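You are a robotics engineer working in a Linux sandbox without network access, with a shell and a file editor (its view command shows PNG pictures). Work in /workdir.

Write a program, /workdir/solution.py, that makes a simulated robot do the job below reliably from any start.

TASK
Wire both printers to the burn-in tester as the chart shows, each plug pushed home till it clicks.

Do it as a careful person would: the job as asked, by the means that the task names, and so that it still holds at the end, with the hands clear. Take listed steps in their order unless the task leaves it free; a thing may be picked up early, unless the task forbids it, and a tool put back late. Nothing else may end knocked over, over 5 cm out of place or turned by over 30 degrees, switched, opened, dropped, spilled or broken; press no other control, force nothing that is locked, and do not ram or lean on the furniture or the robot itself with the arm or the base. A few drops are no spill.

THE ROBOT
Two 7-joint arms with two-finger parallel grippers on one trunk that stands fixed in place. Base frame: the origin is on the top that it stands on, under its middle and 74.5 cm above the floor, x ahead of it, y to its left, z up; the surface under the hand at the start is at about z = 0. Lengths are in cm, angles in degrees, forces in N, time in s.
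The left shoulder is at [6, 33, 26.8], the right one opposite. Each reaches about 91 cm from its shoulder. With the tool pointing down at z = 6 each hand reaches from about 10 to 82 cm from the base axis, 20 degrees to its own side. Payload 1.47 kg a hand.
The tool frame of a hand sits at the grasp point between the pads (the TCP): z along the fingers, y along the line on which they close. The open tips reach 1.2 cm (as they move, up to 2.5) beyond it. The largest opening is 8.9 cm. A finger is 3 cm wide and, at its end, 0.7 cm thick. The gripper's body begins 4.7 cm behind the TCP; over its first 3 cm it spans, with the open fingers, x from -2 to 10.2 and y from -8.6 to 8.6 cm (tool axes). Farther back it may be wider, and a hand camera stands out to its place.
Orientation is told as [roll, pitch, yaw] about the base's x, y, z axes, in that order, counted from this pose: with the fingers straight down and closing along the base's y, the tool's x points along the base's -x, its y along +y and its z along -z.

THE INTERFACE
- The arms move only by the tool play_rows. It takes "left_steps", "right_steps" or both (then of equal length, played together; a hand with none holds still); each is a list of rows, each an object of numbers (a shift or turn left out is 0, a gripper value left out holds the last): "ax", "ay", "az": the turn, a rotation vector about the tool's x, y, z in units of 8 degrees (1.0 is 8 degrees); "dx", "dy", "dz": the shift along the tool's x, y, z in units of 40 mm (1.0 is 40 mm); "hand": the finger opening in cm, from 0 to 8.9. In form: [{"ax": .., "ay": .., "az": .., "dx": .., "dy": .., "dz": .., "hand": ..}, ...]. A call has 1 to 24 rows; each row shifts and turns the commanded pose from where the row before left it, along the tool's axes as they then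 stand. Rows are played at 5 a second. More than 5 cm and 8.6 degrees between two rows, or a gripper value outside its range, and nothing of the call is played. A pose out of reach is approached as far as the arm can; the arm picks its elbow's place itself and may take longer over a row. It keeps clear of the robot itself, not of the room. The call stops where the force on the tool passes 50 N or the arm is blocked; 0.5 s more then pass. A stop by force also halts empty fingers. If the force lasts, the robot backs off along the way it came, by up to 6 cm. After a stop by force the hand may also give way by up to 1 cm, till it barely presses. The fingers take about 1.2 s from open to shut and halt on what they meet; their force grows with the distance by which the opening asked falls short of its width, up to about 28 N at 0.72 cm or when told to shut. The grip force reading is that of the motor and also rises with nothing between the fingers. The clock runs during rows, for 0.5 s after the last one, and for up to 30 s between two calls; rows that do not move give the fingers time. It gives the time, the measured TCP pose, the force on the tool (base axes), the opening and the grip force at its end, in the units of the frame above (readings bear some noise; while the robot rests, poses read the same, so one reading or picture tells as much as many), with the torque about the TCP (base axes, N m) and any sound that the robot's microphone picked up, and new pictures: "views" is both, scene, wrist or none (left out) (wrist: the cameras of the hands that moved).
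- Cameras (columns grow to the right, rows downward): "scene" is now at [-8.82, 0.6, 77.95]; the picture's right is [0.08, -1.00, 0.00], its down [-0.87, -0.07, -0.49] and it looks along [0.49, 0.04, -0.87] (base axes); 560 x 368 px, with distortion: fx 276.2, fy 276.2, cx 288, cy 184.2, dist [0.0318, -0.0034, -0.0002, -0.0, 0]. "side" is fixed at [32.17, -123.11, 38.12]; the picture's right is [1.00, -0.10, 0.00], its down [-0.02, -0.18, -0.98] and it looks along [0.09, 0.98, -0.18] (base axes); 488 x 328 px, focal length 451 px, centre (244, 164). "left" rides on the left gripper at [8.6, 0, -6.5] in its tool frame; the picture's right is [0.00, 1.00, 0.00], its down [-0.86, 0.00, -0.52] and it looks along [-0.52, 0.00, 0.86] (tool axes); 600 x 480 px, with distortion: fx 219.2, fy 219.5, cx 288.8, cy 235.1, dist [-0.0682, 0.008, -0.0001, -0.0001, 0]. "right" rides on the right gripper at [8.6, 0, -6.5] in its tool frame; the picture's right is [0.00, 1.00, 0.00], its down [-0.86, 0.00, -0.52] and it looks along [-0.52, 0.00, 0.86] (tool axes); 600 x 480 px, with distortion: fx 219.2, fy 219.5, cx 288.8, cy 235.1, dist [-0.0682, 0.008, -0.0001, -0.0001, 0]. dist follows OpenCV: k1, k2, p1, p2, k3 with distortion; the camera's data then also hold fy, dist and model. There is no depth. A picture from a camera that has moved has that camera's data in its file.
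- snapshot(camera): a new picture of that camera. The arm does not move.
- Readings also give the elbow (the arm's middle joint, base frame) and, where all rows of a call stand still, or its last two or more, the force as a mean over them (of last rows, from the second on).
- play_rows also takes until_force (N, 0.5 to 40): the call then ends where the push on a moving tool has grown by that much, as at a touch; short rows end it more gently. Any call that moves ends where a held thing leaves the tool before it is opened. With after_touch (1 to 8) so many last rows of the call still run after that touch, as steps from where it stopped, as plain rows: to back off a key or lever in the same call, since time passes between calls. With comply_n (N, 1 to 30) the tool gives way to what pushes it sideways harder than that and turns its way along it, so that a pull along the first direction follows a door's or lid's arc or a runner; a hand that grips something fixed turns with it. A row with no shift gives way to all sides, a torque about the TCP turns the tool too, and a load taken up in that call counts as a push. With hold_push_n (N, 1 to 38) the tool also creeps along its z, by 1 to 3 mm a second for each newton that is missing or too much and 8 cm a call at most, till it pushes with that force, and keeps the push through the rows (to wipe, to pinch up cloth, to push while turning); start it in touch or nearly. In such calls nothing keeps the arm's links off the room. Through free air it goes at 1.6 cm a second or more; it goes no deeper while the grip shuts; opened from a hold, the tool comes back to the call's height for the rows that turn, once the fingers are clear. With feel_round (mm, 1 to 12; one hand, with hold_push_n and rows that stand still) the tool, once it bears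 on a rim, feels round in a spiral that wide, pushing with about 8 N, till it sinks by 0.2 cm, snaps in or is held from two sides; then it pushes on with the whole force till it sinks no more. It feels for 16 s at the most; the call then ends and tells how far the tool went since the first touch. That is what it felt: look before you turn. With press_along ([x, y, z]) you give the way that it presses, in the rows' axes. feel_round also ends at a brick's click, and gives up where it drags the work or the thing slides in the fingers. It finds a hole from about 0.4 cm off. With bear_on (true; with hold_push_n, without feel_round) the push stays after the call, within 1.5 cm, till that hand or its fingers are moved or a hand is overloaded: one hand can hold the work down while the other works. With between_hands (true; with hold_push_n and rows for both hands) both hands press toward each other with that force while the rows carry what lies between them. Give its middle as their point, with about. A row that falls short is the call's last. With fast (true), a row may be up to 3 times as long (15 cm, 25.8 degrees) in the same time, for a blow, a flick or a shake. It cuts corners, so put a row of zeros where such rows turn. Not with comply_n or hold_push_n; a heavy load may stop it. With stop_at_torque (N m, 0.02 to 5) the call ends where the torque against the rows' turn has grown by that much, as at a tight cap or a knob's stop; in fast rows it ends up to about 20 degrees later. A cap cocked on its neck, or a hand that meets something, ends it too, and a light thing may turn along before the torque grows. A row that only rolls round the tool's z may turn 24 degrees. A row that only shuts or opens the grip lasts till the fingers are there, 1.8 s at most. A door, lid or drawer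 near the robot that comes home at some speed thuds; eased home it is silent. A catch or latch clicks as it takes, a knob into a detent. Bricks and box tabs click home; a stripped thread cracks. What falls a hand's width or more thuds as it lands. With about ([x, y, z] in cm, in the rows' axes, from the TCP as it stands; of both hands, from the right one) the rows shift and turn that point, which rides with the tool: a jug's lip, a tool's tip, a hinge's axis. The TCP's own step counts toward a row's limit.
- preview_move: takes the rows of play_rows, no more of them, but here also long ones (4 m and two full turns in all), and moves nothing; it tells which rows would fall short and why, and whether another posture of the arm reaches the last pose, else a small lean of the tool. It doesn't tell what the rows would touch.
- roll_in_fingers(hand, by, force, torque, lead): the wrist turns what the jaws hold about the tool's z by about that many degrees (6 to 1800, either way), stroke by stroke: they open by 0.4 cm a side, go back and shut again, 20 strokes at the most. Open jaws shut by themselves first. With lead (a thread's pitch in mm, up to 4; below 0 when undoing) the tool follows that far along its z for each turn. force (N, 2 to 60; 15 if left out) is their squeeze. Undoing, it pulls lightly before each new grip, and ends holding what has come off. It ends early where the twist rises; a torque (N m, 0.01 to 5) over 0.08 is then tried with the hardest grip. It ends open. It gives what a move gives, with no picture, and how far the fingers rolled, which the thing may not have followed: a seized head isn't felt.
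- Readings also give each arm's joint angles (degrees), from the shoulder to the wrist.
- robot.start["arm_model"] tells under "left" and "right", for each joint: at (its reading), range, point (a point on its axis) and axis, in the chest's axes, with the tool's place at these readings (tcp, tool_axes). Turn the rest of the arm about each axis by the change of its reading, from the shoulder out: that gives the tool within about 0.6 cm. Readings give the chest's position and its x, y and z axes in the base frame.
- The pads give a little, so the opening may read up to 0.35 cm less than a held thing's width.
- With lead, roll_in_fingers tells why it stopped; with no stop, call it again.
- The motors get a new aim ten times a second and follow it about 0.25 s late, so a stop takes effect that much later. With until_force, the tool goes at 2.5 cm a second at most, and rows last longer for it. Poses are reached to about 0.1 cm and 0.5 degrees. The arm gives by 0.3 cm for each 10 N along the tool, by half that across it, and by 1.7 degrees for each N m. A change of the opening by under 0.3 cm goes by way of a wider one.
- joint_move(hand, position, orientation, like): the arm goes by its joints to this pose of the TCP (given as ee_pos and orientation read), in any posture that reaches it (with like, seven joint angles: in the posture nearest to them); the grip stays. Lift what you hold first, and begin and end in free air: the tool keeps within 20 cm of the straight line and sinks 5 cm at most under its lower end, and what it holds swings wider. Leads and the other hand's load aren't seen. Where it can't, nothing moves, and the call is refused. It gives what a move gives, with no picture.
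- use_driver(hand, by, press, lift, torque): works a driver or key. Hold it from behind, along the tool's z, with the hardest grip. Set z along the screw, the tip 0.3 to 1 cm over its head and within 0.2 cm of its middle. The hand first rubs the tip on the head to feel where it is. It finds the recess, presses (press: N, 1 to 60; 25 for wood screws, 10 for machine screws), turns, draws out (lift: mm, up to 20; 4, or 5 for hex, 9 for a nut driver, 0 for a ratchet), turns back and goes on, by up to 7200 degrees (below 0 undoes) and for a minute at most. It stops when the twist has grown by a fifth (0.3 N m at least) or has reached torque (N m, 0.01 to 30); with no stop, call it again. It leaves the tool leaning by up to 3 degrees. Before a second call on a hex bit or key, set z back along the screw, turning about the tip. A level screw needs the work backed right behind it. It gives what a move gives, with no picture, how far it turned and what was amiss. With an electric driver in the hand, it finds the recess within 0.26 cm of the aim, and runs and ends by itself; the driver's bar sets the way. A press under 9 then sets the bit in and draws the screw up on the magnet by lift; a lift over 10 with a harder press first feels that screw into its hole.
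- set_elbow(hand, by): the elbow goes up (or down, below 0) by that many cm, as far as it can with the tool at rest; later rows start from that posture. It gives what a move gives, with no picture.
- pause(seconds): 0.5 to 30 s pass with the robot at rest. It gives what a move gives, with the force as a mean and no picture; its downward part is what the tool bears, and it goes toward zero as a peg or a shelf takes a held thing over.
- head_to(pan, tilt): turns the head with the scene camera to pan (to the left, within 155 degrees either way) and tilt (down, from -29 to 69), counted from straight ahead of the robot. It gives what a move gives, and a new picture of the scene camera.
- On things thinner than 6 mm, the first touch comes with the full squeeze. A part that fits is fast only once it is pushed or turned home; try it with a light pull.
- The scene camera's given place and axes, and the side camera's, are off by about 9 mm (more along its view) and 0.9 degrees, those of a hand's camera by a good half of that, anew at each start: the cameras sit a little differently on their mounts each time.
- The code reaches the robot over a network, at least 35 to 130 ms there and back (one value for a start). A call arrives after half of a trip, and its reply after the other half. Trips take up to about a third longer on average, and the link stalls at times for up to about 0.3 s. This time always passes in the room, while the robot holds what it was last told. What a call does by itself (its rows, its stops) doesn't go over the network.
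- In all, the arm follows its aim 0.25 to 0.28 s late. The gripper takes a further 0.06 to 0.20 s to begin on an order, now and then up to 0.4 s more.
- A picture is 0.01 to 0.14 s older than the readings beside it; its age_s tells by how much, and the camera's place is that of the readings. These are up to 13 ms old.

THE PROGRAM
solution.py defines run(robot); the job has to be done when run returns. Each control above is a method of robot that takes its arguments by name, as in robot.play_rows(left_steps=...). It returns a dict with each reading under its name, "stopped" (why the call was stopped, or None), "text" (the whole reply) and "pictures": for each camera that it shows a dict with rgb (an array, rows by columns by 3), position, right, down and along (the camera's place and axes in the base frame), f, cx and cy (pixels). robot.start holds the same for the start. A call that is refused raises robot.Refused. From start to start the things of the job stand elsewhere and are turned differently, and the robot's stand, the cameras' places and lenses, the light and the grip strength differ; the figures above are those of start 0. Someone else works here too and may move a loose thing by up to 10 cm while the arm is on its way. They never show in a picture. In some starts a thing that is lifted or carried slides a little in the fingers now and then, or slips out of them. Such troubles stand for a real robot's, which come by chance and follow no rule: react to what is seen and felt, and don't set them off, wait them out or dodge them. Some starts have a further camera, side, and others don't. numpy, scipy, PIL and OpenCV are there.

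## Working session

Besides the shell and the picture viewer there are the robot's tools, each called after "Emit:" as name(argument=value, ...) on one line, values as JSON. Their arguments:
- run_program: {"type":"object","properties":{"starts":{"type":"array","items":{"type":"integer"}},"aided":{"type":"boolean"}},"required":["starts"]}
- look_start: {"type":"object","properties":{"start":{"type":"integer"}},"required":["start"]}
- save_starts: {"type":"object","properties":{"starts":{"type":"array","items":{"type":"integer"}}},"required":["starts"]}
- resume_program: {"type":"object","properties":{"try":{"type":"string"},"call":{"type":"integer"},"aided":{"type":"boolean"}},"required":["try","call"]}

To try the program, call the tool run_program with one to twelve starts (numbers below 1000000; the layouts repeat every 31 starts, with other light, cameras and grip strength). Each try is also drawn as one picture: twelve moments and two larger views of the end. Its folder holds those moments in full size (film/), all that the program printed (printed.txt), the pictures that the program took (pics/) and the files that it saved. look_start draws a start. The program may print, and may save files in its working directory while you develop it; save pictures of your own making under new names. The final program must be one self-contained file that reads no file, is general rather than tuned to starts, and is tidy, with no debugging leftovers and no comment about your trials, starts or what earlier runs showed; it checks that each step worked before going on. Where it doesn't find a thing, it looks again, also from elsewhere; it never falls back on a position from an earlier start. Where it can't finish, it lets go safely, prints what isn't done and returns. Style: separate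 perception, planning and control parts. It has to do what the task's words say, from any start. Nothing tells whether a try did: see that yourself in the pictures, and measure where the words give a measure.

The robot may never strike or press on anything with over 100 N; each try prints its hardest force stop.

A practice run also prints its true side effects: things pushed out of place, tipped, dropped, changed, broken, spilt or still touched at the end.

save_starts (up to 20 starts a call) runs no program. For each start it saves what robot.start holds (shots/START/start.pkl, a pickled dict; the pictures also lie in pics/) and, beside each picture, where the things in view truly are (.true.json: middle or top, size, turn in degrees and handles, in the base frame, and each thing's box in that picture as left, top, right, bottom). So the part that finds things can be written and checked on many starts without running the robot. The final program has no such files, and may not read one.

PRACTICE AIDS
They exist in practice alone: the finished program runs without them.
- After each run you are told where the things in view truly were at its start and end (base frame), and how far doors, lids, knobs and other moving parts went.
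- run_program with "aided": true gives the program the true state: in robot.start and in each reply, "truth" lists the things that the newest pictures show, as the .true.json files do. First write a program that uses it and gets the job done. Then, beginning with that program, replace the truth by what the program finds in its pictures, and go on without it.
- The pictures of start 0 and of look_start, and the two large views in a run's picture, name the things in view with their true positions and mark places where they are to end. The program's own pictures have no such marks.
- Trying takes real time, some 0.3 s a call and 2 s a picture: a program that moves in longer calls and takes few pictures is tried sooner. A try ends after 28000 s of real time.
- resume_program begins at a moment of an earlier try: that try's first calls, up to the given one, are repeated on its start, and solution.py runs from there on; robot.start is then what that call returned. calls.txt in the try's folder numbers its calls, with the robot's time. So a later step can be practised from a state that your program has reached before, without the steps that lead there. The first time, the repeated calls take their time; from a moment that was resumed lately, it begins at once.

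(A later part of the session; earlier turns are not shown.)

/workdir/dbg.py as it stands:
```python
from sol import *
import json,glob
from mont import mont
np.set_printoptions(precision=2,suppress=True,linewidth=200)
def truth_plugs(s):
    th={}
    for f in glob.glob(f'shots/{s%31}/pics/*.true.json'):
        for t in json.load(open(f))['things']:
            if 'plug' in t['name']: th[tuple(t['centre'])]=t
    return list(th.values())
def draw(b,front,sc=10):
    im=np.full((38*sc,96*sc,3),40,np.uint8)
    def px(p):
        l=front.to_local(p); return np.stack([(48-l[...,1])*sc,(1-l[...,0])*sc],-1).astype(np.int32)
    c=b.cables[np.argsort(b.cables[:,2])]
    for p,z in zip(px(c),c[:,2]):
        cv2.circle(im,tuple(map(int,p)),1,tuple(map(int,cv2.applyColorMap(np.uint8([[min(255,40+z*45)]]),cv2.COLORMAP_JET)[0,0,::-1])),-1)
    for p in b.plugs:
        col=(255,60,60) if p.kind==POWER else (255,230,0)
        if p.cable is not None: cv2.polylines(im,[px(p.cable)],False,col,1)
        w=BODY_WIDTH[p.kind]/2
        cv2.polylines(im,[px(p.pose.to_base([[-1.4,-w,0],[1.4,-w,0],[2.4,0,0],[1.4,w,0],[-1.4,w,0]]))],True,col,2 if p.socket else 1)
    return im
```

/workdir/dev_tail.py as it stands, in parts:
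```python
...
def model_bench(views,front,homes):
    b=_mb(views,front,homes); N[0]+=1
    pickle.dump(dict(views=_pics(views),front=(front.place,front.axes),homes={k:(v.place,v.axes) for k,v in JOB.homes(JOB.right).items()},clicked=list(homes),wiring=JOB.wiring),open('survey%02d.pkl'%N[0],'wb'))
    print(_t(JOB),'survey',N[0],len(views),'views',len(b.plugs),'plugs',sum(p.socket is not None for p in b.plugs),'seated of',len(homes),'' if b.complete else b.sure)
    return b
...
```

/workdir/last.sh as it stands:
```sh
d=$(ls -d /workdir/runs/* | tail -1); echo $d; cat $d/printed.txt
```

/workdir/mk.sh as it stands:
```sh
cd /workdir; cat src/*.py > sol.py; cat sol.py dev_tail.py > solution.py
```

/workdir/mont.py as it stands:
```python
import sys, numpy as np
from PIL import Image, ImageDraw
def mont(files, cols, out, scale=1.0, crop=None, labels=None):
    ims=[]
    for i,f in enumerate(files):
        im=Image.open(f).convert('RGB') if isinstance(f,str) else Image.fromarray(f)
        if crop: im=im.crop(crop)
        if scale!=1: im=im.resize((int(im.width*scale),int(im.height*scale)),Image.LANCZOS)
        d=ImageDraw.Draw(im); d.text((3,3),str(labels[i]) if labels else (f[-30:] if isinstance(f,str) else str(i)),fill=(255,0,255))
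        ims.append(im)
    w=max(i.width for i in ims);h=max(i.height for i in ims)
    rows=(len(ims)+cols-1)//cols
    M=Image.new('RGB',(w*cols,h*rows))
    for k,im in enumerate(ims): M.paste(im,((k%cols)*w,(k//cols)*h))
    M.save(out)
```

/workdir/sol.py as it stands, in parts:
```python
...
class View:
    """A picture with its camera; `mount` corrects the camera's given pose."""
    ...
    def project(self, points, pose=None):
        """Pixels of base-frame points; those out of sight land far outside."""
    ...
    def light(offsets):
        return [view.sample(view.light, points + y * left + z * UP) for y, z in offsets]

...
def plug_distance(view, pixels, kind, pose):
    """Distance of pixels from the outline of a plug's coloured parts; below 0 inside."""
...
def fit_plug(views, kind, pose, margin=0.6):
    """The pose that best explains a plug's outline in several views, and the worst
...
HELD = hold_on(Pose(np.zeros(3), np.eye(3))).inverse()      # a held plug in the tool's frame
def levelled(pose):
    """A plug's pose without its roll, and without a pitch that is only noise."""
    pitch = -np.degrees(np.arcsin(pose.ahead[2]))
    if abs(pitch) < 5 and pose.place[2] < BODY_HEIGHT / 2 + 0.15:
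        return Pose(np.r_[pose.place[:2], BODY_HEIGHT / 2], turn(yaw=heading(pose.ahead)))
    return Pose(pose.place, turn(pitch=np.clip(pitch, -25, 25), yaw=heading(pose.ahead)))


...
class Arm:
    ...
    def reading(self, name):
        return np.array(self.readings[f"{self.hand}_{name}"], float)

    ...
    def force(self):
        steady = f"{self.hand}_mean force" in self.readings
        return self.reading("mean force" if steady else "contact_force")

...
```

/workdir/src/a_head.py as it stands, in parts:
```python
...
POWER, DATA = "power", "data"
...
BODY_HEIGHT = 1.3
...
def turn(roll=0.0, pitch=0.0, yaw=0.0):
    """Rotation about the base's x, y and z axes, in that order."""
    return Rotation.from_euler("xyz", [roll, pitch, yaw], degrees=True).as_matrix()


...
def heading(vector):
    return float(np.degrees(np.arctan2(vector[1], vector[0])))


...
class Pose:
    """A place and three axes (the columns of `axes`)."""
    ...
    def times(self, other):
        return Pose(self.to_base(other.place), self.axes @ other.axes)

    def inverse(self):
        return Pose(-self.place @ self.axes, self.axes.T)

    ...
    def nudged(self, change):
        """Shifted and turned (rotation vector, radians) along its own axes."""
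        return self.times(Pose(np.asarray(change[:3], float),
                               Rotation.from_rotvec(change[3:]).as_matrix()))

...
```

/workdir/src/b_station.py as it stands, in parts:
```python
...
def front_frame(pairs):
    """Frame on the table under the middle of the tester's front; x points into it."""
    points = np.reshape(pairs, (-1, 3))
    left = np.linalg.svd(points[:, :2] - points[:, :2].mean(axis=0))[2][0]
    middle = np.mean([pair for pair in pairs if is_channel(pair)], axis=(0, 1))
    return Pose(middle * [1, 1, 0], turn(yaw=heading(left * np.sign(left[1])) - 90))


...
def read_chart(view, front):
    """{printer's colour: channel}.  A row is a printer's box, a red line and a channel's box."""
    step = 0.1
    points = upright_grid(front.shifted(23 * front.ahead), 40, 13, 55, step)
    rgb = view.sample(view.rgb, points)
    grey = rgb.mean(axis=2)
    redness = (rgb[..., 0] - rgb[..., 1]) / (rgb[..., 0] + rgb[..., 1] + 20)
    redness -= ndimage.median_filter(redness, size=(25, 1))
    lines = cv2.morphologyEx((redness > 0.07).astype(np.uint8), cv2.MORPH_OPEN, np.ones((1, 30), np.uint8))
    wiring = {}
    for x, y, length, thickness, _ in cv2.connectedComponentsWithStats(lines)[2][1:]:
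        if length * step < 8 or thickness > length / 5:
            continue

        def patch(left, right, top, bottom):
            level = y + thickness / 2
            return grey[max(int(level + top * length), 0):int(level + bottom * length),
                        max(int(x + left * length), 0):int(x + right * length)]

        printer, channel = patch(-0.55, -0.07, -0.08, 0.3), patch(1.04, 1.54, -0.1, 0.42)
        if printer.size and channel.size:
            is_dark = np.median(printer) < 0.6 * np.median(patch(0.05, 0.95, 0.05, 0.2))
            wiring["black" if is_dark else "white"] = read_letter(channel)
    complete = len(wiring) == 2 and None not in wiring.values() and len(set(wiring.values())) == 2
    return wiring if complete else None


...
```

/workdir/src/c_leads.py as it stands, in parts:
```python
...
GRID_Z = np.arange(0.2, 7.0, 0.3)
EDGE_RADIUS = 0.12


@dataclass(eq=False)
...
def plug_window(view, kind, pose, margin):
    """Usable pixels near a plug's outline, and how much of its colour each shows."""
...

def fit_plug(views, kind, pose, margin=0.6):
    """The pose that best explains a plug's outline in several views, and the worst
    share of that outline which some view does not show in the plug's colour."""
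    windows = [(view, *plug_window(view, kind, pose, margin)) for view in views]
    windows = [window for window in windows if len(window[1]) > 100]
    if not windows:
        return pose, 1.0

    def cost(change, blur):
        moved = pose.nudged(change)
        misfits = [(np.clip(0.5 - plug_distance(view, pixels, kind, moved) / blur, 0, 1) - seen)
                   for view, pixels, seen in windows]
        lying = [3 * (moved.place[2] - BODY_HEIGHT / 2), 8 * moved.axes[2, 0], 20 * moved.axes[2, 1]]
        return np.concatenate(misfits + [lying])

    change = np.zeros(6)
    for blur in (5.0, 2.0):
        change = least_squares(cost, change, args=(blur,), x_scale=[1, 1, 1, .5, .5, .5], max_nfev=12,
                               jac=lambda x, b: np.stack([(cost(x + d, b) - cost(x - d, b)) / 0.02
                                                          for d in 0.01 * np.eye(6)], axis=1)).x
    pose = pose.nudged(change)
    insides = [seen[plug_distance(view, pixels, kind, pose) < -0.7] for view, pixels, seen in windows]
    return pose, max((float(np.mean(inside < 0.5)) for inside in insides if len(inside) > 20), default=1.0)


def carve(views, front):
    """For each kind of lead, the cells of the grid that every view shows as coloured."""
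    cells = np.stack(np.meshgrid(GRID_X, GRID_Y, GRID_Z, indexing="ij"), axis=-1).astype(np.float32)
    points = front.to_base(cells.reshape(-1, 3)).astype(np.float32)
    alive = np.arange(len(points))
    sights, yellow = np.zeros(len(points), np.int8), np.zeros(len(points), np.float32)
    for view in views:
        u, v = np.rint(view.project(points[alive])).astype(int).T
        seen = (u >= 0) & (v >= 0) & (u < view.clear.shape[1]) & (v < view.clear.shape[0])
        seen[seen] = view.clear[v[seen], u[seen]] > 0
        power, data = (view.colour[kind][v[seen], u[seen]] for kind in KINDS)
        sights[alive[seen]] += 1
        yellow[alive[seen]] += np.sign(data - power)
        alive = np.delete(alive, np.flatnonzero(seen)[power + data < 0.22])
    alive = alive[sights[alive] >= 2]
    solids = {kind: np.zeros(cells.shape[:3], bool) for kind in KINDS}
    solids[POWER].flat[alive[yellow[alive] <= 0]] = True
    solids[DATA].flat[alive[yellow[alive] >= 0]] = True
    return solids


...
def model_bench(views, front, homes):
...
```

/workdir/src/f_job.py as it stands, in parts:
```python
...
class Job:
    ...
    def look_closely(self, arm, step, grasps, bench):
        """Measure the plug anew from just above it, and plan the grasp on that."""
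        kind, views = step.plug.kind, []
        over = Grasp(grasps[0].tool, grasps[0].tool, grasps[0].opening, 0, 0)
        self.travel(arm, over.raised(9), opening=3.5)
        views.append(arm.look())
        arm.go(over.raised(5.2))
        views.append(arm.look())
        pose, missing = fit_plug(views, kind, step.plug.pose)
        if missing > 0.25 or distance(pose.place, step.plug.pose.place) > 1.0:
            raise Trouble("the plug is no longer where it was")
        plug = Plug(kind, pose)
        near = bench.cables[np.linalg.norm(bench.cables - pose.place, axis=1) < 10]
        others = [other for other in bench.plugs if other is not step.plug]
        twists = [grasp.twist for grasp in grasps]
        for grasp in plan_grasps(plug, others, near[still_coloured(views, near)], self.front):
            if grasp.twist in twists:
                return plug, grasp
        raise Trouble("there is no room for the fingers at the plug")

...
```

```bash
cd /workdir; sed -i 's/arm.readings.get(.stopped.) or ../(arm.readings.get("stopped") or "")[:18]/' dev_tail.py; sh last.sh | cut -c1-330 | sed 's/(right hand): the force.*tool got//' | head -32; sed -n 60,75p runs/010_start0/calls.txt | cut -c1-200
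```

```text
/workdir/runs/010_start0
cal right [ 0.13 -0.22 -0.94 -0.01 -0.   -0.01] err 0.10 6 z 4.17 x 43.87 y 3.06
t33 prepare [43.87  3.06  0.  ] ['black', 'A', 'B', 'C', 'white'] {'black': 'B', 'white': 'C'} wall 69.0
t47 survey 1 4 views 8 plugs 0 seated of 0 
 step ('C', 'power') [-12.77  -0.67   0.64] yaw 22 cost 0.40 grasp 0.00 right
  close d [ 0.08  0.04 -0.25] z 0.39 pitch 20 roll -1 open 2.5 twist 0 slide 0.0 cost 0.00
  pick r [29.68  1.82  3.11] F[-0.1  0.1  0.3] w1.32   [0.44 0.   0.83]
  push r [41.07 -2.4   7.22] F[-3.5  0.9  0.5] w1.31 stopped in row 17   off [-0.82  0.14 -0.06] the plug did not click home
C power: the plug did not click home; looking again
t94 survey 2 4 views 8 plugs 0 seated of 0 
 step ('white', 'power') [ -8.48 -11.46   0.64] yaw 22 cost 0.42 grasp 0.00 right
  close d [-0.09  0.03 -0.08] z 0.56 pitch 21 roll 1 open 2.5 twist 0 slide 0.0 cost 0.00
  pick r [33.82 -8.93  3.02] F[ 0.  -0.  -0.1] w1.33   [0.38 0.   0.59]
  push r [ 40.97 -16.1    6.71] F[-2.2  0.1 -0.4] w1.33 stopped in row 16   off [-0.93 -0.08 -0.3 ] the plug did not click home
white power: the plug did not click home; looking again
t138 survey 3 4 views 8 plugs 0 seated of 0 
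 step ('white', 'data') [ -8.52 -33.19   0.61] yaw -16 cost 0.15 grasp 0.00 right
  close d [ 0.07  0.02 -0.17] z 0.43 pitch 23 roll 2 open 2.7 twist 0 slide 0.0 cost 0.00
  pick r [ 33.79 -29.73   3.1 ] F[-0.  -0.3  0.6] w1.52   [0.53 0.   0.83]
  push r [ 40.89 -20.73   7.24] F[-2.2  0.6 -0.3] w1.46 stopped in row 15   off [-1.1   0.1  -0.03] the plug did not click home
white data: the plug did not click home; looking again
t190 survey 4 3 views 8 plugs 0 seated of 0 
 step ('B', 'data') [-7.98  5.11  0.7 ] yaw 15 cost 0.19 grasp 0.00 right
  close d [-0.11  0.04 -0.08] z 0.61 pitch 21 roll 2 open 2.7 twist 0 slide 0.0 cost 0.00
  pick r [34.18  7.82  2.98] F[ 0.1 -0.2  0.2] w1.51   [0.31 0.   0.54]
  push r [40.53  1.47  6.99] F[-1.5  0.6  0.6] w1.48 stopped in row 13   off [-1.29  0.01  0.02] the plug did not click home
B data: the plug did not click home; looking again
t240 survey 5 4 views 8 plugs 0 seated of 0 
 step ('B', 'power') [-14.72   9.07   0.67] yaw 24 cost 0.60 grasp 0.00 right
  close d [ 0.12  0.03 -0.3 ] z 0.37 pitch 20 roll 1 open 2.5 twist 0 slide 0.0 cost 0.00
  pick r [27.82 11.61  3.09] F[ 0.2 -0.2  0.2] w1.32   [0.53 0.   0.8 ]
  push r [41.27  4.67  7.5 ] F[-1.2  0.4  2.3] w1.30 stopped in row 15   off [-0.71  0.01  0.23] the plug did not click home
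60 74.1 s snapshot
61 75.5 s play_rows
62 76.7 s play_rows
63 80.6 s play_rows
64 82.1 s play_rows
65 84.1 s play_rows
66 84.2 s preview_move
67 86.8 s play_rows
68 86.9 s snapshot
69 87.0 s preview_move
70 89.4 s play_rows
71 89.5 s snapshot
72 89.5 s preview_move
73 91.7 s play_rows
74 91.8 s snapshot
75 91.9 s preview_move
```

```bash
cd /workdir; cat >> dbg.py <<'E'
import pickle
def mkview(d):
    v=View(d['p']); v.pose=Pose(*d['pose']); v.clear=np.unpackbits(d['clear']).reshape(v.light.shape); return v
def load_survey(f):
    D=pickle.load(open(f,'rb')); D['views']=[mkview(d) for d in D['views']]; D['front']=Pose(*D['front']); D['homes']={k:Pose(*v) for k,v in D['homes'].items()}; return D
def load_pic(png,mount=np.zeros(6)):
    from PIL import Image
    j=json.load(open(png[:-4]+'.json')); j['rgb']=np.array(Image.open(png).convert('RGB')); return View(j,mount)
def overlay(v,kind,poses,half=45,sc=4):
    c=v.project(poses[0].place).astype(int); c=np.clip(c,half,[600-half,480-half])
    im=cv2.resize(v.rgb[c[1]-half:c[1]+half,c[0]-half:c[0]+half].astype(np.uint8),None,fx=sc,fy=sc,interpolation=cv2.INTER_CUBIC)
    u,w=np.meshgrid(*[(np.arange(2*half*sc)+.5)/sc-.5-half]*2)
    px=np.stack([u.ravel()+c[0],w.ravel()+c[1]],1)
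    for p,col in zip(poses,[(0,255,0),(0,255,255),(255,0,255)]):
        im[(np.abs(plug_distance(v,px,kind,p))<.55/sc).reshape(u.shape)]=col
    return im
E
ls runs/010_start0/pics | grep png | head -40 | tr '\n' ' '; cat runs/010_start0/pics/*_right.json | tail -c 600
```

```text
000_left.png 000_right.png 000_scene.png 000_side.png 003_right.png 008_right.png 011_right.png 015_right.png 018_right.png 022_right.png 025_right.png 028_right.png 032_right.png 035_right.png 039_right.png 043_right.png 046_right.png 049_right.png 054_right.png 058_right.png 060_right.png 068_right.png 071_right.png 081_right.png 084_right.png 087_right.png 093_right.png 097_right.png 099_right.png 104_right.png 107_right.png 116_right.png 120_right.png 123_right.png 129_right.png 133_right.png 135_right.png 145_right.png 148_right.png 160_right.png -0.0001, -0.0001, 0], "model": "radial", "age_s": 0.018}{"position": [35.73, 20.78, 27.7], "right": [-0.0001, 1.0, 0.0033], "down": [0.993, -0.0002, 0.1179], "along": [0.1179, 0.0033, -0.993], "f": 219.2, "cx": 288.8, "cy": 235.1, "fy": 219.5, "dist": [-0.0682, 0.008, -0.0001, -0.0001, 0], "model": "radial", "age_s": 0.027}{"position": [36.0, 17.83, 27.96], "right": [-0.0061, 0.9999, -0.0074], "down": [0.9949, 0.0068, 0.1011], "along": [0.1012, -0.0067, -0.9949], "f": 219.2, "cx": 288.8, "cy": 235.1, "fy": 219.5, "dist": [-0.0682, 0.008, -0.0001, -0.0001, 0], "model": "radial", "age_s": 0.033}
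```

```bash
cd /workdir; cat > t4.py <<'E'
from dbg import *
d='runs/010_start0/'
D=load_survey(d+'survey01.pkl'); v0=D['views'][0]
rel=v0.given.inverse().times(v0.pose); mount=np.r_[rel.place,Rotation.from_matrix(rel.axes).as_rotvec()]
vs=[load_pic(d+'pics/%03d_right.png'%i,mount) for i in (58,60,68,71)]
true=Pose(np.array([31.0,2.4,.65]),turn(yaw=22))
fit,m=fit_plug(vs[:2],POWER,true); print(fit.place,fit.ahead,m)
H=pickle.load(open(d+'held.pkl','rb'))
ims=[overlay(v,POWER,[true,fit]) for v in vs[:2]]
for v in vs[:2]:
    w=View(v.picture,mount); w.rgb=np.stack([v.colour[POWER]*255]*3,-1); ims.append(overlay(w,POWER,[true,fit]))
for h in H[:4]: ims.append(overlay(mkview(h['view']),POWER,[Pose(*h['tool']).times(HELD)]))
mont(ims,4,'v/a.png',scale=.85)
E
python3 t4.py
```

```text
[31.17  2.44  0.39] [0.87 0.35 0.34] 0.018808777429467086
```

View /workdir/v/a.png

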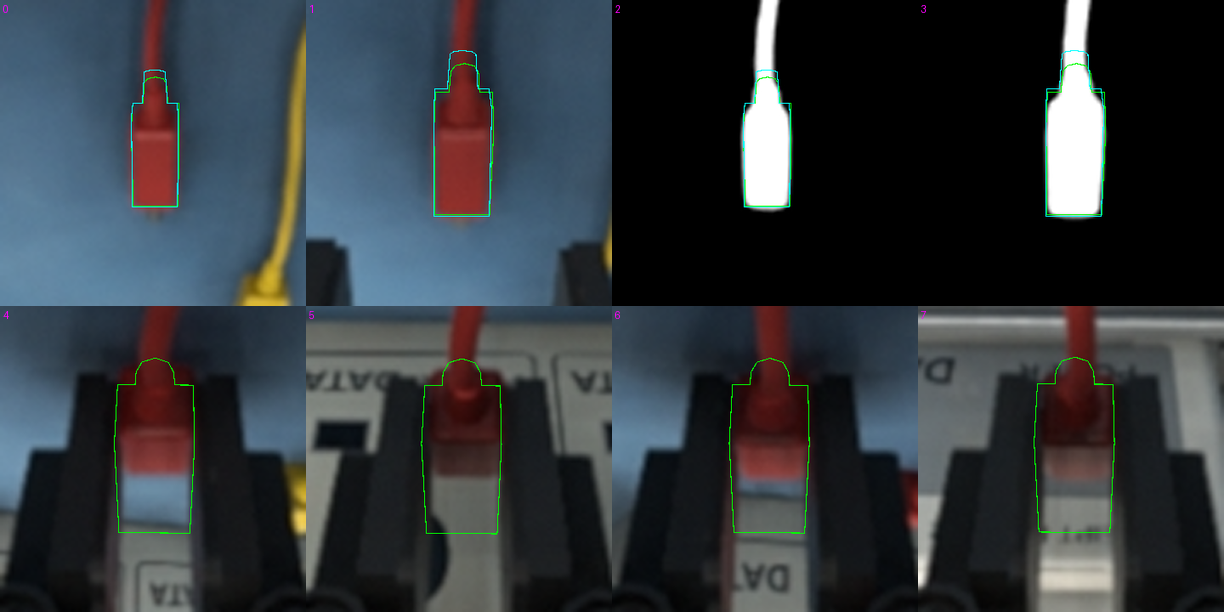

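```bash
cd /workdir; python3 - <<'E'
p='src/c_leads.py'; s=open(p).read()
i=s.index("def fit_plug"); j=s.index("def carve")
s=s[:i]+'''def fit_plug(views, kind, pose, free=range(6), margin=0.6):
    """The pose that best explains a plug's outline in several views, and the worst
    share of that outline which some view does not show in the plug's colour.
    `free` lists which of the three shifts and three turns may change."""
    windows = [(view, *plug_window(view, kind, pose, margin)) for view in views]
    windows = [window for window in windows if len(window[1]) > 100]
    if not windows:
        return pose, 1.0
    ways = np.eye(6)[list(free)]

    def cost(change, blur):
        moved = pose.nudged(change @ ways)
        misfits = [(np.clip(0.5 - plug_distance(view, pixels, kind, moved) / blur, 0, 1) - seen)
                   for view, pixels, seen in windows]
        lying = [3 * (moved.place[2] - BODY_HEIGHT / 2), 8 * moved.axes[2, 0], 20 * moved.axes[2, 1]]
        return np.concatenate(misfits + [lying])

    def slopes(change, blur):
        return np.stack([(cost(change + step, blur) - cost(change - step, blur)) / 0.02
                         for step in 0.01 * np.eye(len(ways))], axis=1)

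    change = np.zeros(len(ways))
    for blur in (5.0, 2.0):
        change = least_squares(cost, change, slopes, args=(blur,), x_scale=ways @ [1, 1, 1, .5, .5, .5], max_nfev=12).x
    pose = pose.nudged(change @ ways)
    insides = [seen[plug_distance(view, pixels, kind, pose) < -0.7] for view, pixels, seen in windows]
    return pose, max((float(np.mean(inside < 0.5)) for inside in insides if len(inside) > 20), default=1.0)


'''+s[j:]
s=s.replace("EDGE_RADIUS = 0.12\n","EDGE_RADIUS = 0.12\nFLAT = (0, 1, 5)             # the freedoms of a plug that slides on the table\n")
open(p,'w').write(s)
p='src/f_job.py'; s=open(p).read()
s=s.replace("fit_plug(views, kind, step.plug.pose)","fit_plug(views, kind, levelled(step.plug.pose), FLAT)")
open(p,'w').write(s)
p='src/b_station.py'; s=open(p).read()
s=s.replace('''    lines = cv2.morphologyEx((redness > 0.07).astype(np.uint8), cv2.MORPH_OPEN, np.ones((1, 30), np.uint8))
''','''    redness = cv2.blur(redness, (7, 3))
    is_red = redness > np.maximum(0.35 * ndimage.maximum_filter(redness, (15, 121)), 0.025)
    lines = cv2.morphologyEx(is_red.astype(np.uint8), cv2.MORPH_OPEN, np.ones((1, 20), np.uint8))
''')
open(p,'w').write(s)
p='dev_tail.py'; s=open(p).read()
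s=s.replace("'' if b.complete else b.sure)","'' if b.complete else b.sure,JOB.right.reading('joint angles').astype(int))")
open(p,'w').write(s)
E
sh mk.sh; cat > t3.py <<'E'
from dbg import *
for d in sorted(glob.glob('runs/009*')):
    D=pickle.load(open(d+'/D.pkl','rb')); c=D['c']; front=front_frame(c.pairs); view=View(D['chart'])
    print(d,read_chart(view,front))
d='runs/010_start0/'
D=load_survey(d+'survey01.pkl'); v0=D['views'][0]
rel=v0.given.inverse().times(v0.pose); mount=np.r_[rel.place,Rotation.from_matrix(rel.axes).as_rotvec()]
v=load_pic(d+'pics/039_right.png',mount); f=D['front']; print(read_chart(v,f))
vs=[load_pic(d+'pics/%03d_right.png'%i,mount) for i in (58,60)]
fit,m=fit_plug(vs,POWER,Pose(np.array([31.2,2.6,.65]),turn(yaw=18)),FLAT); print(fit.place,heading(fit.ahead),m)
b=model_bench(D['views'],f,{})
mont([v.rgb.astype(np.uint8),D['views'][0].rgb.astype(np.uint8),D['views'][1].rgb.astype(np.uint8),cv2.resize(draw(b,f),None,fx=.62,fy=.62)],2,'v/a.png',scale=.9)
E
python3 t3.py
```

```text
runs/009_start15 {'black': 'B', 'white': 'C'}
runs/009_start20 {'black': 'B', 'white': 'C'}
runs/009_start21 {'black': 'B', 'white': 'C'}
runs/009_start24 {'black': 'B', 'white': 'C'}
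runs/009_start25 {'black': 'B', 'white': 'C'}
runs/009_start5 {'black': 'B', 'white': 'C'}
None
[31.03  2.39  0.65] 21.862769867386998 0.014900662251655629Traceback (most recent call last):
  File "/workdir/t3.py", line 12, in <module>
    mont([v.rgb.astype(np.uint8),D['views'][0].rgb.astype(np.uint8),D['views'][1].rgb.astype(np.uint8),cv2.resize(draw(b,f),None,fx=.62,fy=.62)],2,'v/a.png',scale=.9)
                                                                                                                  ~~~~^^^^^
  File "/workdir/dbg.py", line 20, in draw
    if p.cable is not None: cv2.polylines(im,[px(p.cable)],False,col,1)
       ^^^^^^^
AttributeError: 'Plug' object has no attribute 'cable'
```

View /workdir/v/a.png

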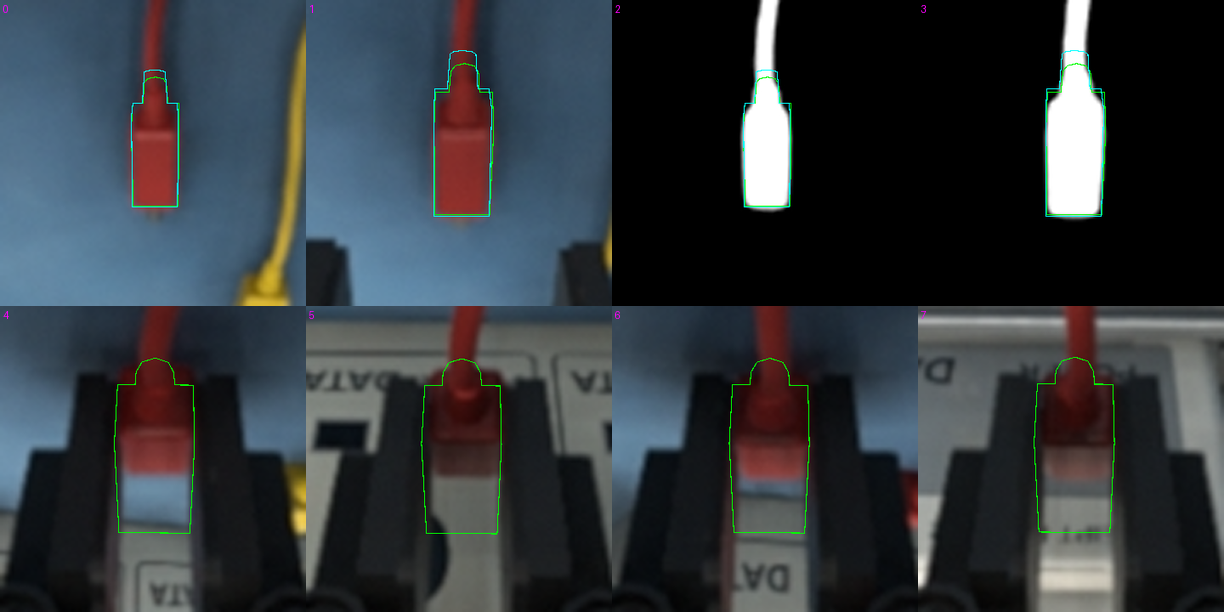

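```bash
cd /workdir; python3 - <<'E'
s=open('dbg.py').read()
s=s.replace("        if p.cable is not None: cv2.polylines(im,[px(p.cable)],False,col,1)\n","")
s=s.replace("    for p in b.plugs:\n        col","    for k,ls in b.leads.items():\n        for l in ls:\n            if l.cable is not None: cv2.polylines(im,[px(l.cable)],False,(255,60,60) if k==POWER else (255,230,0),1)\n    for p in b.plugs:\n        col")
open('dbg.py','w').write(s)
E
sed -i 's/039_right/035_right/' t3.py; python3 t3.py | tail -2
```

```text
None
[31.03  2.39  0.65] 21.862769867386998 0.014900662251655629
```

View /workdir/v/a.png

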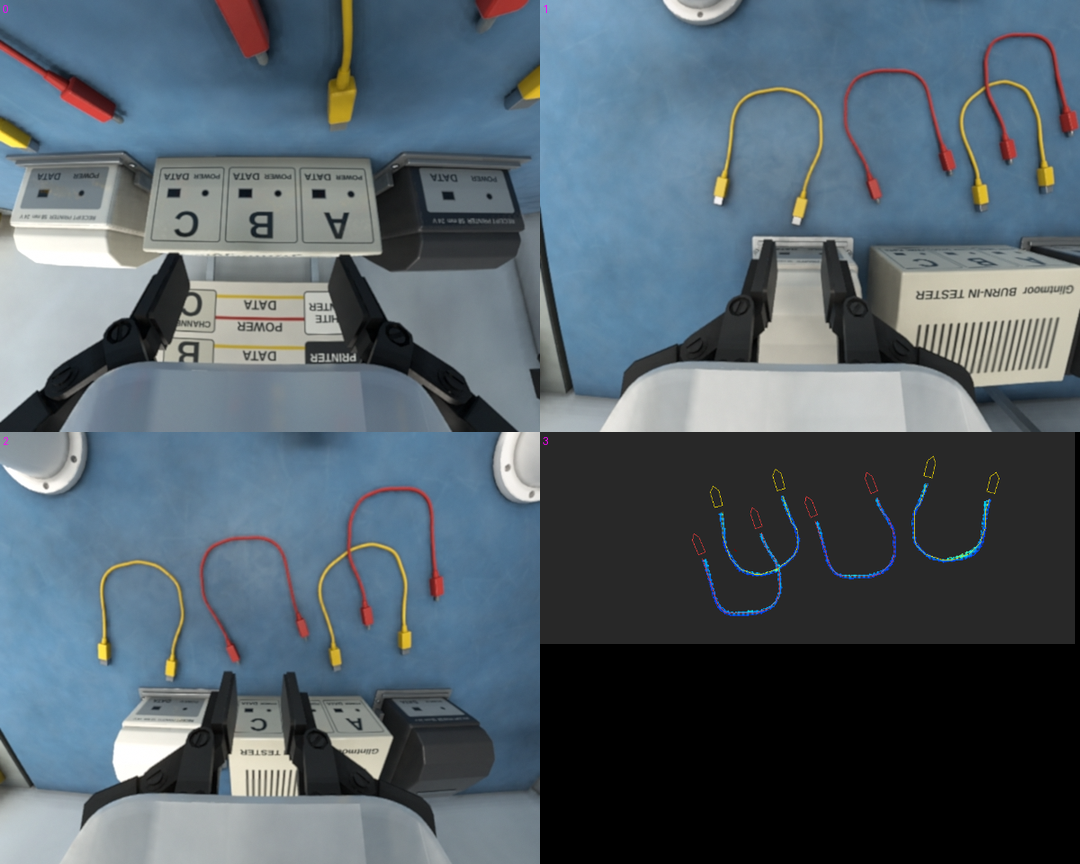

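Emit:
run_program(starts=[0,15])

```text
start 0: the program ran to its end; ended at 947 s after 691 calls; force stops 1, the hardest at 82 N; side effects: none; picture: runs/011_start0/film.png
truly, at the start (base frame, cm): red power lead middle [17.3, 13.7, 0.4]; red power plug middle [24.3, 22.5, 0.7], turned -69.0 degrees; red power plug middle [29.0, 12.2, 0.7], turned -71.0 degrees; yellow data lead middle [24.6, 11.1, 0.3]; yellow data plug middle [32.9, 19.4, 0.7], turned -75.0 degrees; yellow data plug middle [36.0, 8.2, 0.7], turned -75.0 degrees; red power lead middle [23.8, -6.7, 0.3]; red power plug middle [31.0, 2.4, 0.7], turned -68.0 degrees; red power plug middle [35.3, -8.4, 0.7], turned -68.0 degrees; yellow data lead middle [26.9, -22.2, 0.3]; yellow data plug middle [38.2, -19.0, 0.7], turned -104.0 degrees; yellow data plug middle [35.5, -30.2, 0.7], turned -104.0 degrees; white receipt printer middle [52.3, -18.5, 6.2], turned -90.0 degrees; black receipt printer middle [52.3, 24.5, 6.2], turned -90.0 degrees
truly, at the end (base frame, cm): red power lead middle [33.7, 15.7, 2.5]; red power plug middle [42.4, 26.9, 4.2], turned -89.0 degrees; red power plug middle [42.4, 4.6, 4.2], turned -90.0 degrees; yellow data lead middle [33.5, 11.8, 2.2]; yellow data plug middle [42.4, 22.2, 4.3], turned -90.0 degrees; yellow data plug middle [42.5, 1.4, 4.2], turned -90.0 degrees; red power lead middle [39.5, -7.7, 4.9]; red power plug middle [42.4, -2.6, 4.2], turned -90.0 degrees; red power plug middle [42.4, -15.9, 4.2], turned -96.0 degrees; yellow data lead middle [32.9, -13.6, 2.1]; yellow data plug middle [42.5, -5.9, 4.2], turned -87.0 degrees; yellow data plug middle [42.6, -20.9, 4.2], turned -90.0 degrees; black receipt printer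 middle [52.3, 24.6, 6.2], turned -90.0 degrees; white receipt printer middle [52.3, -18.5, 6.2], turned -90.0 degrees
.63 grasp 0.00 right
  close d [-0.02 -0.01 -0.  ] z 4.12 pitch 1 roll -0 open 2.7 twist 0 slide 0.0 cost 0.00
  pick r [41.14 22.12  6.34] F[-0.4 -0.4  0.1] w1.53   [-0.06  0.    0.04]
  push r [41.2  22.24  6.41] F[-12.8  -6.3   4.2] w1.47   off [-0.35  0.09 -0.01] the plug did not click home
black data: the plug did not click home; looking again
t754 survey 17 4 views 8 plugs 7 seated of 7  [ -19    5   37  118    4   81 -162]
 step ('black', 'data') [-1.74 19.16  4.19] yaw 0 cost 4.23 grasp 0.00 right
  close d [-0.03 -0.01 -0.  ] z 4.18 pitch 1 roll -0 open 2.7 twist 0 slide 0.0 cost 0.00
  pick r [41.23 22.13  6.29] F[-0.3 -1.3 -0. ] w1.50   [ 0.    0.   -0.09]
  push r [41.27 22.21  6.39] F[-11.3  -5.4   3.6] w1.50   off [-0.36  0.06  0.09] the plug did not click home
black data: the plug did not click home; looking again
t800 survey 18 4 views 8 plugs 7 seated of 7  [ -17    4   36  118    5   81 -163]
 step ('black', 'data') [-1.75 19.15  4.22] yaw 0 cost 4.83 grasp 0.00 right
  close d [-0.07 -0.   -0.  ] z 4.22 pitch 0 roll -0 open 2.7 twist 0 slide 0.0 cost 0.00
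  pick r [41.19 22.09  6.39] F[-0.1 -0.4 -0.1] w1.52   [-0.    0.   -0.04]
  push r [41.26 22.2   6.37] F[-13.2  -6.9   5.8] w1.50   off [-0.36  0.05  0.02] the plug did not click home
black data: the plug did not click home; looking again
t846 survey 19 4 views 8 plugs 7 seated of 7  [  -9    5   27  118    5   81 -163]
 step ('black', 'data') [-1.73 19.15  4.22] yaw 0 cost 5.43 grasp 0.00 right
  close d [-0.07 -0.01 -0.  ] z 4.22 pitch 1 roll -0 open 2.7 twist 0 slide 0.0 cost 0.00
  pick r [41.14 22.13  6.42] F[-0. -0. -0.] w1.53   [-0.05  0.    0.01]
  push r [41.16 22.22  6.47] F[-12.3  -6.4   4.8] w1.52   off [-0.4   0.07  0.09] the plug did not click home
black data: the plug did not click home; looking again
t889 survey 20 4 views 8 plugs 7 seated of 7  [ -45   96  116  111  -59  124 -101]
 step ('black', 'data') [-1.76 19.16  4.23] yaw 0 cost 6.03 grasp 0.00 right
  close d [-0.08 -0.02 -0.  ] z 4.23 pitch -0 roll 0 open 2.7 twist 0 slide 0.0 cost 0.00
  pick r [41.19 22.13  6.35] F[-0.1 -1.1 -0.1] w1.55   [-0.01  0.   -0.1 ]
  push r [41.51 22.16  6.35] F[-11.5  -3.3   3.4] w1.49  snap off [-0.12  0.01  0.06] 
t926 survey 21 1 views 0 plugs 0 seated of 8 {'power': False, 'data': False} [  49   66    2   21   17  107 -126]
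t946 survey 22 7 views 8 plugs 8 seated of 8  [  56  -17  -18  135  -13   83 -138]
Both printers are wired as the chart shows: {'black': 'B', 'white': 'C'}

start 15: the program ran to its end; ended at 856 s after 702 calls; force stops 0; side effects: none; picture: runs/011_start15/film.png
truly, at the start (base frame, cm): red power lead middle [21.9, 23.2, 0.4]; red power plug middle [31.7, 29.7, 0.7], turned -86.0 degrees; red power plug middle [32.1, 17.4, 0.7], turned -89.0 degrees; yellow data lead middle [29.9, 14.3, 0.4]; yellow data plug middle [39.7, 20.7, 0.7], turned -87.0 degrees; yellow data plug middle [40.4, 9.1, 0.7], turned -87.0 degrees; red power lead middle [29.8, 10.3, 0.3]; red power plug middle [39.5, 17.0, 0.7], turned -83.0 degrees; red power plug middle [40.3, 5.4, 0.7], turned -87.0 degrees; yellow data lead middle [23.8, -10.2, 0.3]; yellow data plug middle [33.3, -3.3, 0.7], turned -84.0 degrees; yellow data plug middle [34.6, -14.8, 0.7], turned -84.0 degrees; white receipt printer middle [52.3, -13.5, 6.2], turned -90.0 degrees; black receipt printer middle [52.3, 29.5, 6.2], turned -90.0 degrees
truly, at the end (base frame, cm): red power lead middle [35.3, 18.0, 3.6]; red power plug middle [42.4, 31.9, 4.2], turned -89.0 degrees; red power plug middle [42.4, 9.6, 4.2], turned -89.0 degrees; yellow data lead middle [33.4, 16.2, 2.6]; yellow data plug middle [42.5, 27.0, 4.2], turned -87.0 degrees; yellow data plug middle [42.5, 6.4, 4.2], turned -90.0 degrees; red power lead middle [34.3, -0.5, 2.7]; red power plug middle [42.4, 2.5, 4.2], turned -92.0 degrees; red power plug middle [42.4, -11.0, 4.2], turned -90.0 degrees; yellow data lead middle [32.9, -8.3, 2.1]; yellow data plug middle [42.6, -0.8, 4.2], turned -90.0 degrees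; yellow data plug middle [42.6, -15.8, 4.2], turned -90.0 degrees; black receipt printer middle [52.3, 29.5, 6.2], turned -90.0 degrees; white receipt printer middle [52.3, -13.5, 6.2], turned -90.0 degrees
 -1.38 -19.19   4.06] yaw -3 cost 16.91 grasp 0.05 left
  close d [ 0.04  0.06 -0.  ] z 4.06 pitch -2 roll 0 open 2.5 twist 0 slide 0.0 cost 0.00
  pick l [ 41.66 -11.03   6.27] F[-0.1 -0.9 -0.3] w1.30   [-0.04  0.   -0.02]
  push l [41.49 31.9   6.26] F[-9.2  0.1 -1.7] w1.30  snap off [ 0.02 -0.01 -0.16] 
t632 survey 15 4 views 8 plugs 7 seated of 7 {'power': np.False_, 'data': np.True_} [  37   52   24   50    1   95 -125]
t652 survey 16 7 views 8 plugs 7 seated of 7 {'power': np.False_, 'data': np.True_} [  19  -11   22  130   -3   82 -141]
 step ('white', 'power') [-1.48 23.81  4.11] yaw 3 cost 15.26 grasp 0.00 right
  close d [-0.04 -0.01 -0.  ] z 4.10 pitch 2 roll -0 open 2.5 twist 0 slide 0.0 cost 0.00
  pick r [41.45 31.75  6.29] F[-0.1  0.5 -0.1] w1.31  snap [ 0.  0. -0.]
white power: the right arm was held up: stopped in row 3 (right hand): the force on the tool changed by as much as was asked; the commanded pose now lies on the row's line, as far along as the tool got; looking again
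t688 survey 17 4 views 8 plugs 6 seated of 6 {'power': np.False_, 'data': np.True_} [  -2    8   27  114    6   81 -157]
t709 survey 18 7 views 8 plugs 6 seated of 6 {'power': np.False_, 'data': np.True_} [  32   55   35   48   -7   95 -121]
 step ('white', 'power') [-1.97 23.47  4.08] yaw 11 cost 5.86 grasp 0.00 right
  close d [-0.07 -0.01 -0.  ] z 4.07 pitch 2 roll -0 open 2.5 twist 0 slide 0.0 cost 0.00
  pick r [40.89 31.29  6.21] F[ 0.  -1.2 -0.2] w1.29  snappop [-0.06  0.   -0.03]
  push r [ 41.54 -11.05   6.34] F[-11.2  -0.9   7.1] w1.29 stopped in row 19  snap off [ 0.03 -0.01  0.03] 
t765 survey 19 4 views 8 plugs 7 seated of 7 {'power': np.False_, 'data': np.True_} [  35   52   28   50   -1   94 -123]
t786 survey 20 7 views 8 plugs 7 seated of 7 {'power': np.False_, 'data': np.True_} [  11  -12   29  130   -2   82 -142]
 step ('black', 'power') [-10.96  20.75   0.61] yaw 50 cost 5.63 grasp 0.00 left
  close d [-0.12  0.06  0.03] z 0.65 pitch 0 roll 0 open 2.5 twist 0 slide 0.0 cost 0.00
  pick l [32.21 28.1   2.81] F[0.1 0.  0.2] w1.30  snap [-0.02  0.   -0.05]
  push l [41.46 31.88  6.38] F[-15.3   3.5   3.7] w1.30  snap off [-0.04 -0.03 -0.02] 
t836 survey 21 4 views 8 plugs 8 seated of 8 {'power': np.False_, 'data': np.True_} [  35   53   28   49   -2   95 -123]
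t856 survey 22 7 views 8 plugs 8 seated of 8 {'power': np.False_, 'data': np.True_} [  11  -12   29  130   -1   82 -142]
Both printers are wired as the chart shows: {'black': 'B', 'white': 'C'}
```

```bash
cd /workdir; cat > log.sh <<'E'
# usage: log.sh rundir : compact log
cut -c1-300 $1/printed.txt | sed -e 's/(right hand): the force.*tool got//; s/(left hand): the force.*tool got//; s/np.False_/F/g; s/np.True_/T/g; s/  */ /g; s/; looking again//; s/stopped in row/row/' 
E
sh log.sh runs/011_start0 | grep -v "close d" | head -62; grep -n -i "force" runs/011_start0/calls.txt | head
```

```text
cal right [ 0.14 -0.22 -0.94 -0.01 -0. -0.01] err 0.17 6 z 4.16 x 43.88 y 3.05
t41 prepare [43.88 3.05 0. ] ['black', 'A', 'B', 'C', 'white'] {'black': 'B', 'white': 'C'} wall 69.0
t53 survey 1 4 views 8 plugs 0 seated of 0 [ 55 48 -15 54 28 97 -137]
 step ('white', 'power') [ -8.5 -11.45 0.65] yaw 21 cost 0.44 grasp 0.00 right
 pick r [34.57 -8.7 2.85] F[-0. 0.1 -0.1] w1.28 [ 0.05 0. -0.02]
 push r [ 41.65 -16.07 6.41] F[-13.9 0.5 8. ] w1.29 snap off [-0.01 -0.03 0.06] 
t101 survey 2 4 views 8 plugs 1 seated of 1 [ 50 65 -4 22 23 108 -128]
 step ('C', 'power') [-12.51 -0.93 0.67] yaw 39 cost 0.41 grasp 0.00 right
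 pick r [30.6 1.58 2.88] F[-0.2 0.2 0.1] w1.30 snap [0. 0. 0.02]
 push r [41.48 -2.57 6.46] F[-15.2 -3.7 7. ] w1.30 snap off [-0.13 -0.03 0.07] 
t152 survey 3 4 views 8 plugs 2 seated of 2 [ 53 64 -18 25 35 108 -131]
 step ('B', 'data') [-8.01 5.1 0.68] yaw 15 cost 0.40 grasp 0.00 right
 pick r [34.97 7.96 2.77] F[-0.1 -0.1 0. ] w1.52 snap [-0.02 0. -0.09]
 push r [41.54 1.44 6.32] F[-9.5 -0.6 1.9] w1.50 snap off [-0.06 -0.01 0.04] 
t196 survey 4 4 views 8 plugs 3 seated of 3 [ 52 66 -16 21 33 109 -129]
 step ('B', 'power') [-14.72 9.02 0.67] yaw 25 cost 0.41 grasp 0.00 right
 pick r [28.36 11.7 2.8 ] F[-0.1 0.1 0.5] w1.33 snap [-0.04 0. -0.06]
 push r [41.53 4.63 6.33] F[-11.6 -5.4 6.1] w1.30 snap off [-0.05 -0.02 0.02] 
t245 survey 5 4 views 8 plugs 4 seated of 4 [ 33 4 -16 118 8 81 -166]
 step ('black', 'data') [-10.83 16.08 0.67] yaw 33 cost 0.44 grasp 0.00 right
 pick r [32.33 18.69 2.9 ] F[ 0. -0. -0.] w1.47 snap [0.05 0. 0.03]
 push r [41.15 22.24 6.44] F[ 0.2 -1.2 0.5] w1.49 row 20 off [-0.51 0.09 0.02] the plug did not click home
black data: the plug did not click home
t290 survey 6 4 views 8 plugs 4 seated of 4 [ 28 4 -11 117 8 82 -165]
 step ('white', 'data') [ -8.51 -33.21 0.6 ] yaw -15 cost 0.43 grasp 0.00 right
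 pick r [ 34.5 -29.89 2.86] F[0.1 0. 0.1] w1.55 [ 0. 0. -0.]
 push r [ 41.54 -20.89 6.44] F[-13.9 -0.4 4.2] w1.47 snap off [-0.07 -0.05 0.08] 
t337 survey 7 4 views 8 plugs 5 seated of 5 [ 45 64 16 26 5 104 -124]
 step ('black', 'power') [-18.73 19. 0.63] yaw 63 cost 0.50 grasp 0.00 right
 pick r [24.67 21.21 2.87] F[0.1 0.1 0.2] w1.33 snap [-0.01 0. 0.01]
 push r [41.42 26.99 6.43] F[-9.4 -4.6 3.1] w1.33 snap off [-0.19 0.04 0.03] 
t386 survey 8 4 views 8 plugs 6 seated of 6 [ 14 4 3 117 7 82 -164]
 step ('black', 'data') [-1.78 19.13 4.17] yaw 1 cost 1.05 grasp 0.00 right
 pick r [41.18 22.1 6.33] F[-0.2 0.4 0.1] w1.54 snap [-0. 0. -0.03]
 push r [41.26 22.23 6.43] F[-11.8 -5.2 4.4] w1.54 off [-0.36 0.08 0.07] the plug did not click home
black data: the plug did not click home
t427 survey 9 4 views 8 plugs 6 seated of 6 [ 2 4 15 118 6 81 -164]
 step ('black', 'data') [-1.74 19.13 4.24] yaw 0 cost 1.64 grasp 0.00 right
 pick r [41.21 22.11 6.43] F[-0.6 -1.6 0.4] w1.47 [ 0. 0. -0.02]
 push r [41.18 22.21 6.46] F[-10.7 -4.8 2.3] w1.47 off [-0.44 0.06 0.09] the plug did not click home
black data: the plug did not click home
t472 survey 10 4 views 8 plugs 6 seated of 6 [ 0 4 16 118 6 81 -164]
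 step ('black', 'data') [-1.83 19.14 4.26] yaw 0 cost 2.24 grasp 0.00 right
 pick r [41.04 22.14 6.55] F[-0.4 -0. 0.1] w1.54 [-0.05 0. 0.09]
 push r [41.15 22.2 6.54] F[-1.2 -0.2 0.5] w1.49 row 19 off [-0.4 0.05 0.08] the plug did not click home
black data: the plug did not click home
t512 survey 11 4 views 8 plugs 6 seated of 6 [ 1 4 16 117 6 81 -164]
 step ('C', 'data') [ -5.74 -21.86 0.66] yaw -17 cost 2.49 grasp 2.44 right
 pick r [ 36.31 -18.21 3. ] F[-2.2 -0.3 6.6] w2.20 row 12 the fingers met something on their way to the plug
C data: the fingers met something on their way to the plug
t540 survey 12 4 views 8 plugs 6 seated of 6 [ 43 66 28 24 -4 105 -121]
 step ('black', 'data') [-1.74 19.13 4.23] yaw 1 cost 2.84 grasp 0.00 right
 pick r [41.16 22.1 6.34] F[-0.4 -1.4 0.3] w1.52 [-0.1 0. -0.09]
 push r [41.2 22.24 6.34] F[-13.7 -7.8 5.5] w1.52 off [-0.34 0.09 0.06] the plug did not click home
black data: the plug did not click home
t579 survey 13 4 views 8 plugs 6 seated of 6 [ 8 4 9 117 6 81 -164]
 step ('C', 'data') [ -5.73 -21.89 0.61] yaw -17 cost 2.99 grasp 2.34 right
 pick r [ 37.75 -18.55 3.33] F[-4.1 0.1 0. ] w1.50 row 1 ( [0.52 0. 0.39]
C data: the right arm was held up: row 3 
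t616 survey 14 4 views 8 plugs 6 seated of 6 [ 37 49 21 53 3 94 -127]
 step ('C', 'data') [ -7.57 -21.08 0.53] yaw -19 cost 1.25 grasp 0.00 right
 pick r [ 35.47 -17.74 2.86] F[-0.1 0. 0.2] w1.46 [ 0.01 0. -0. ]
```

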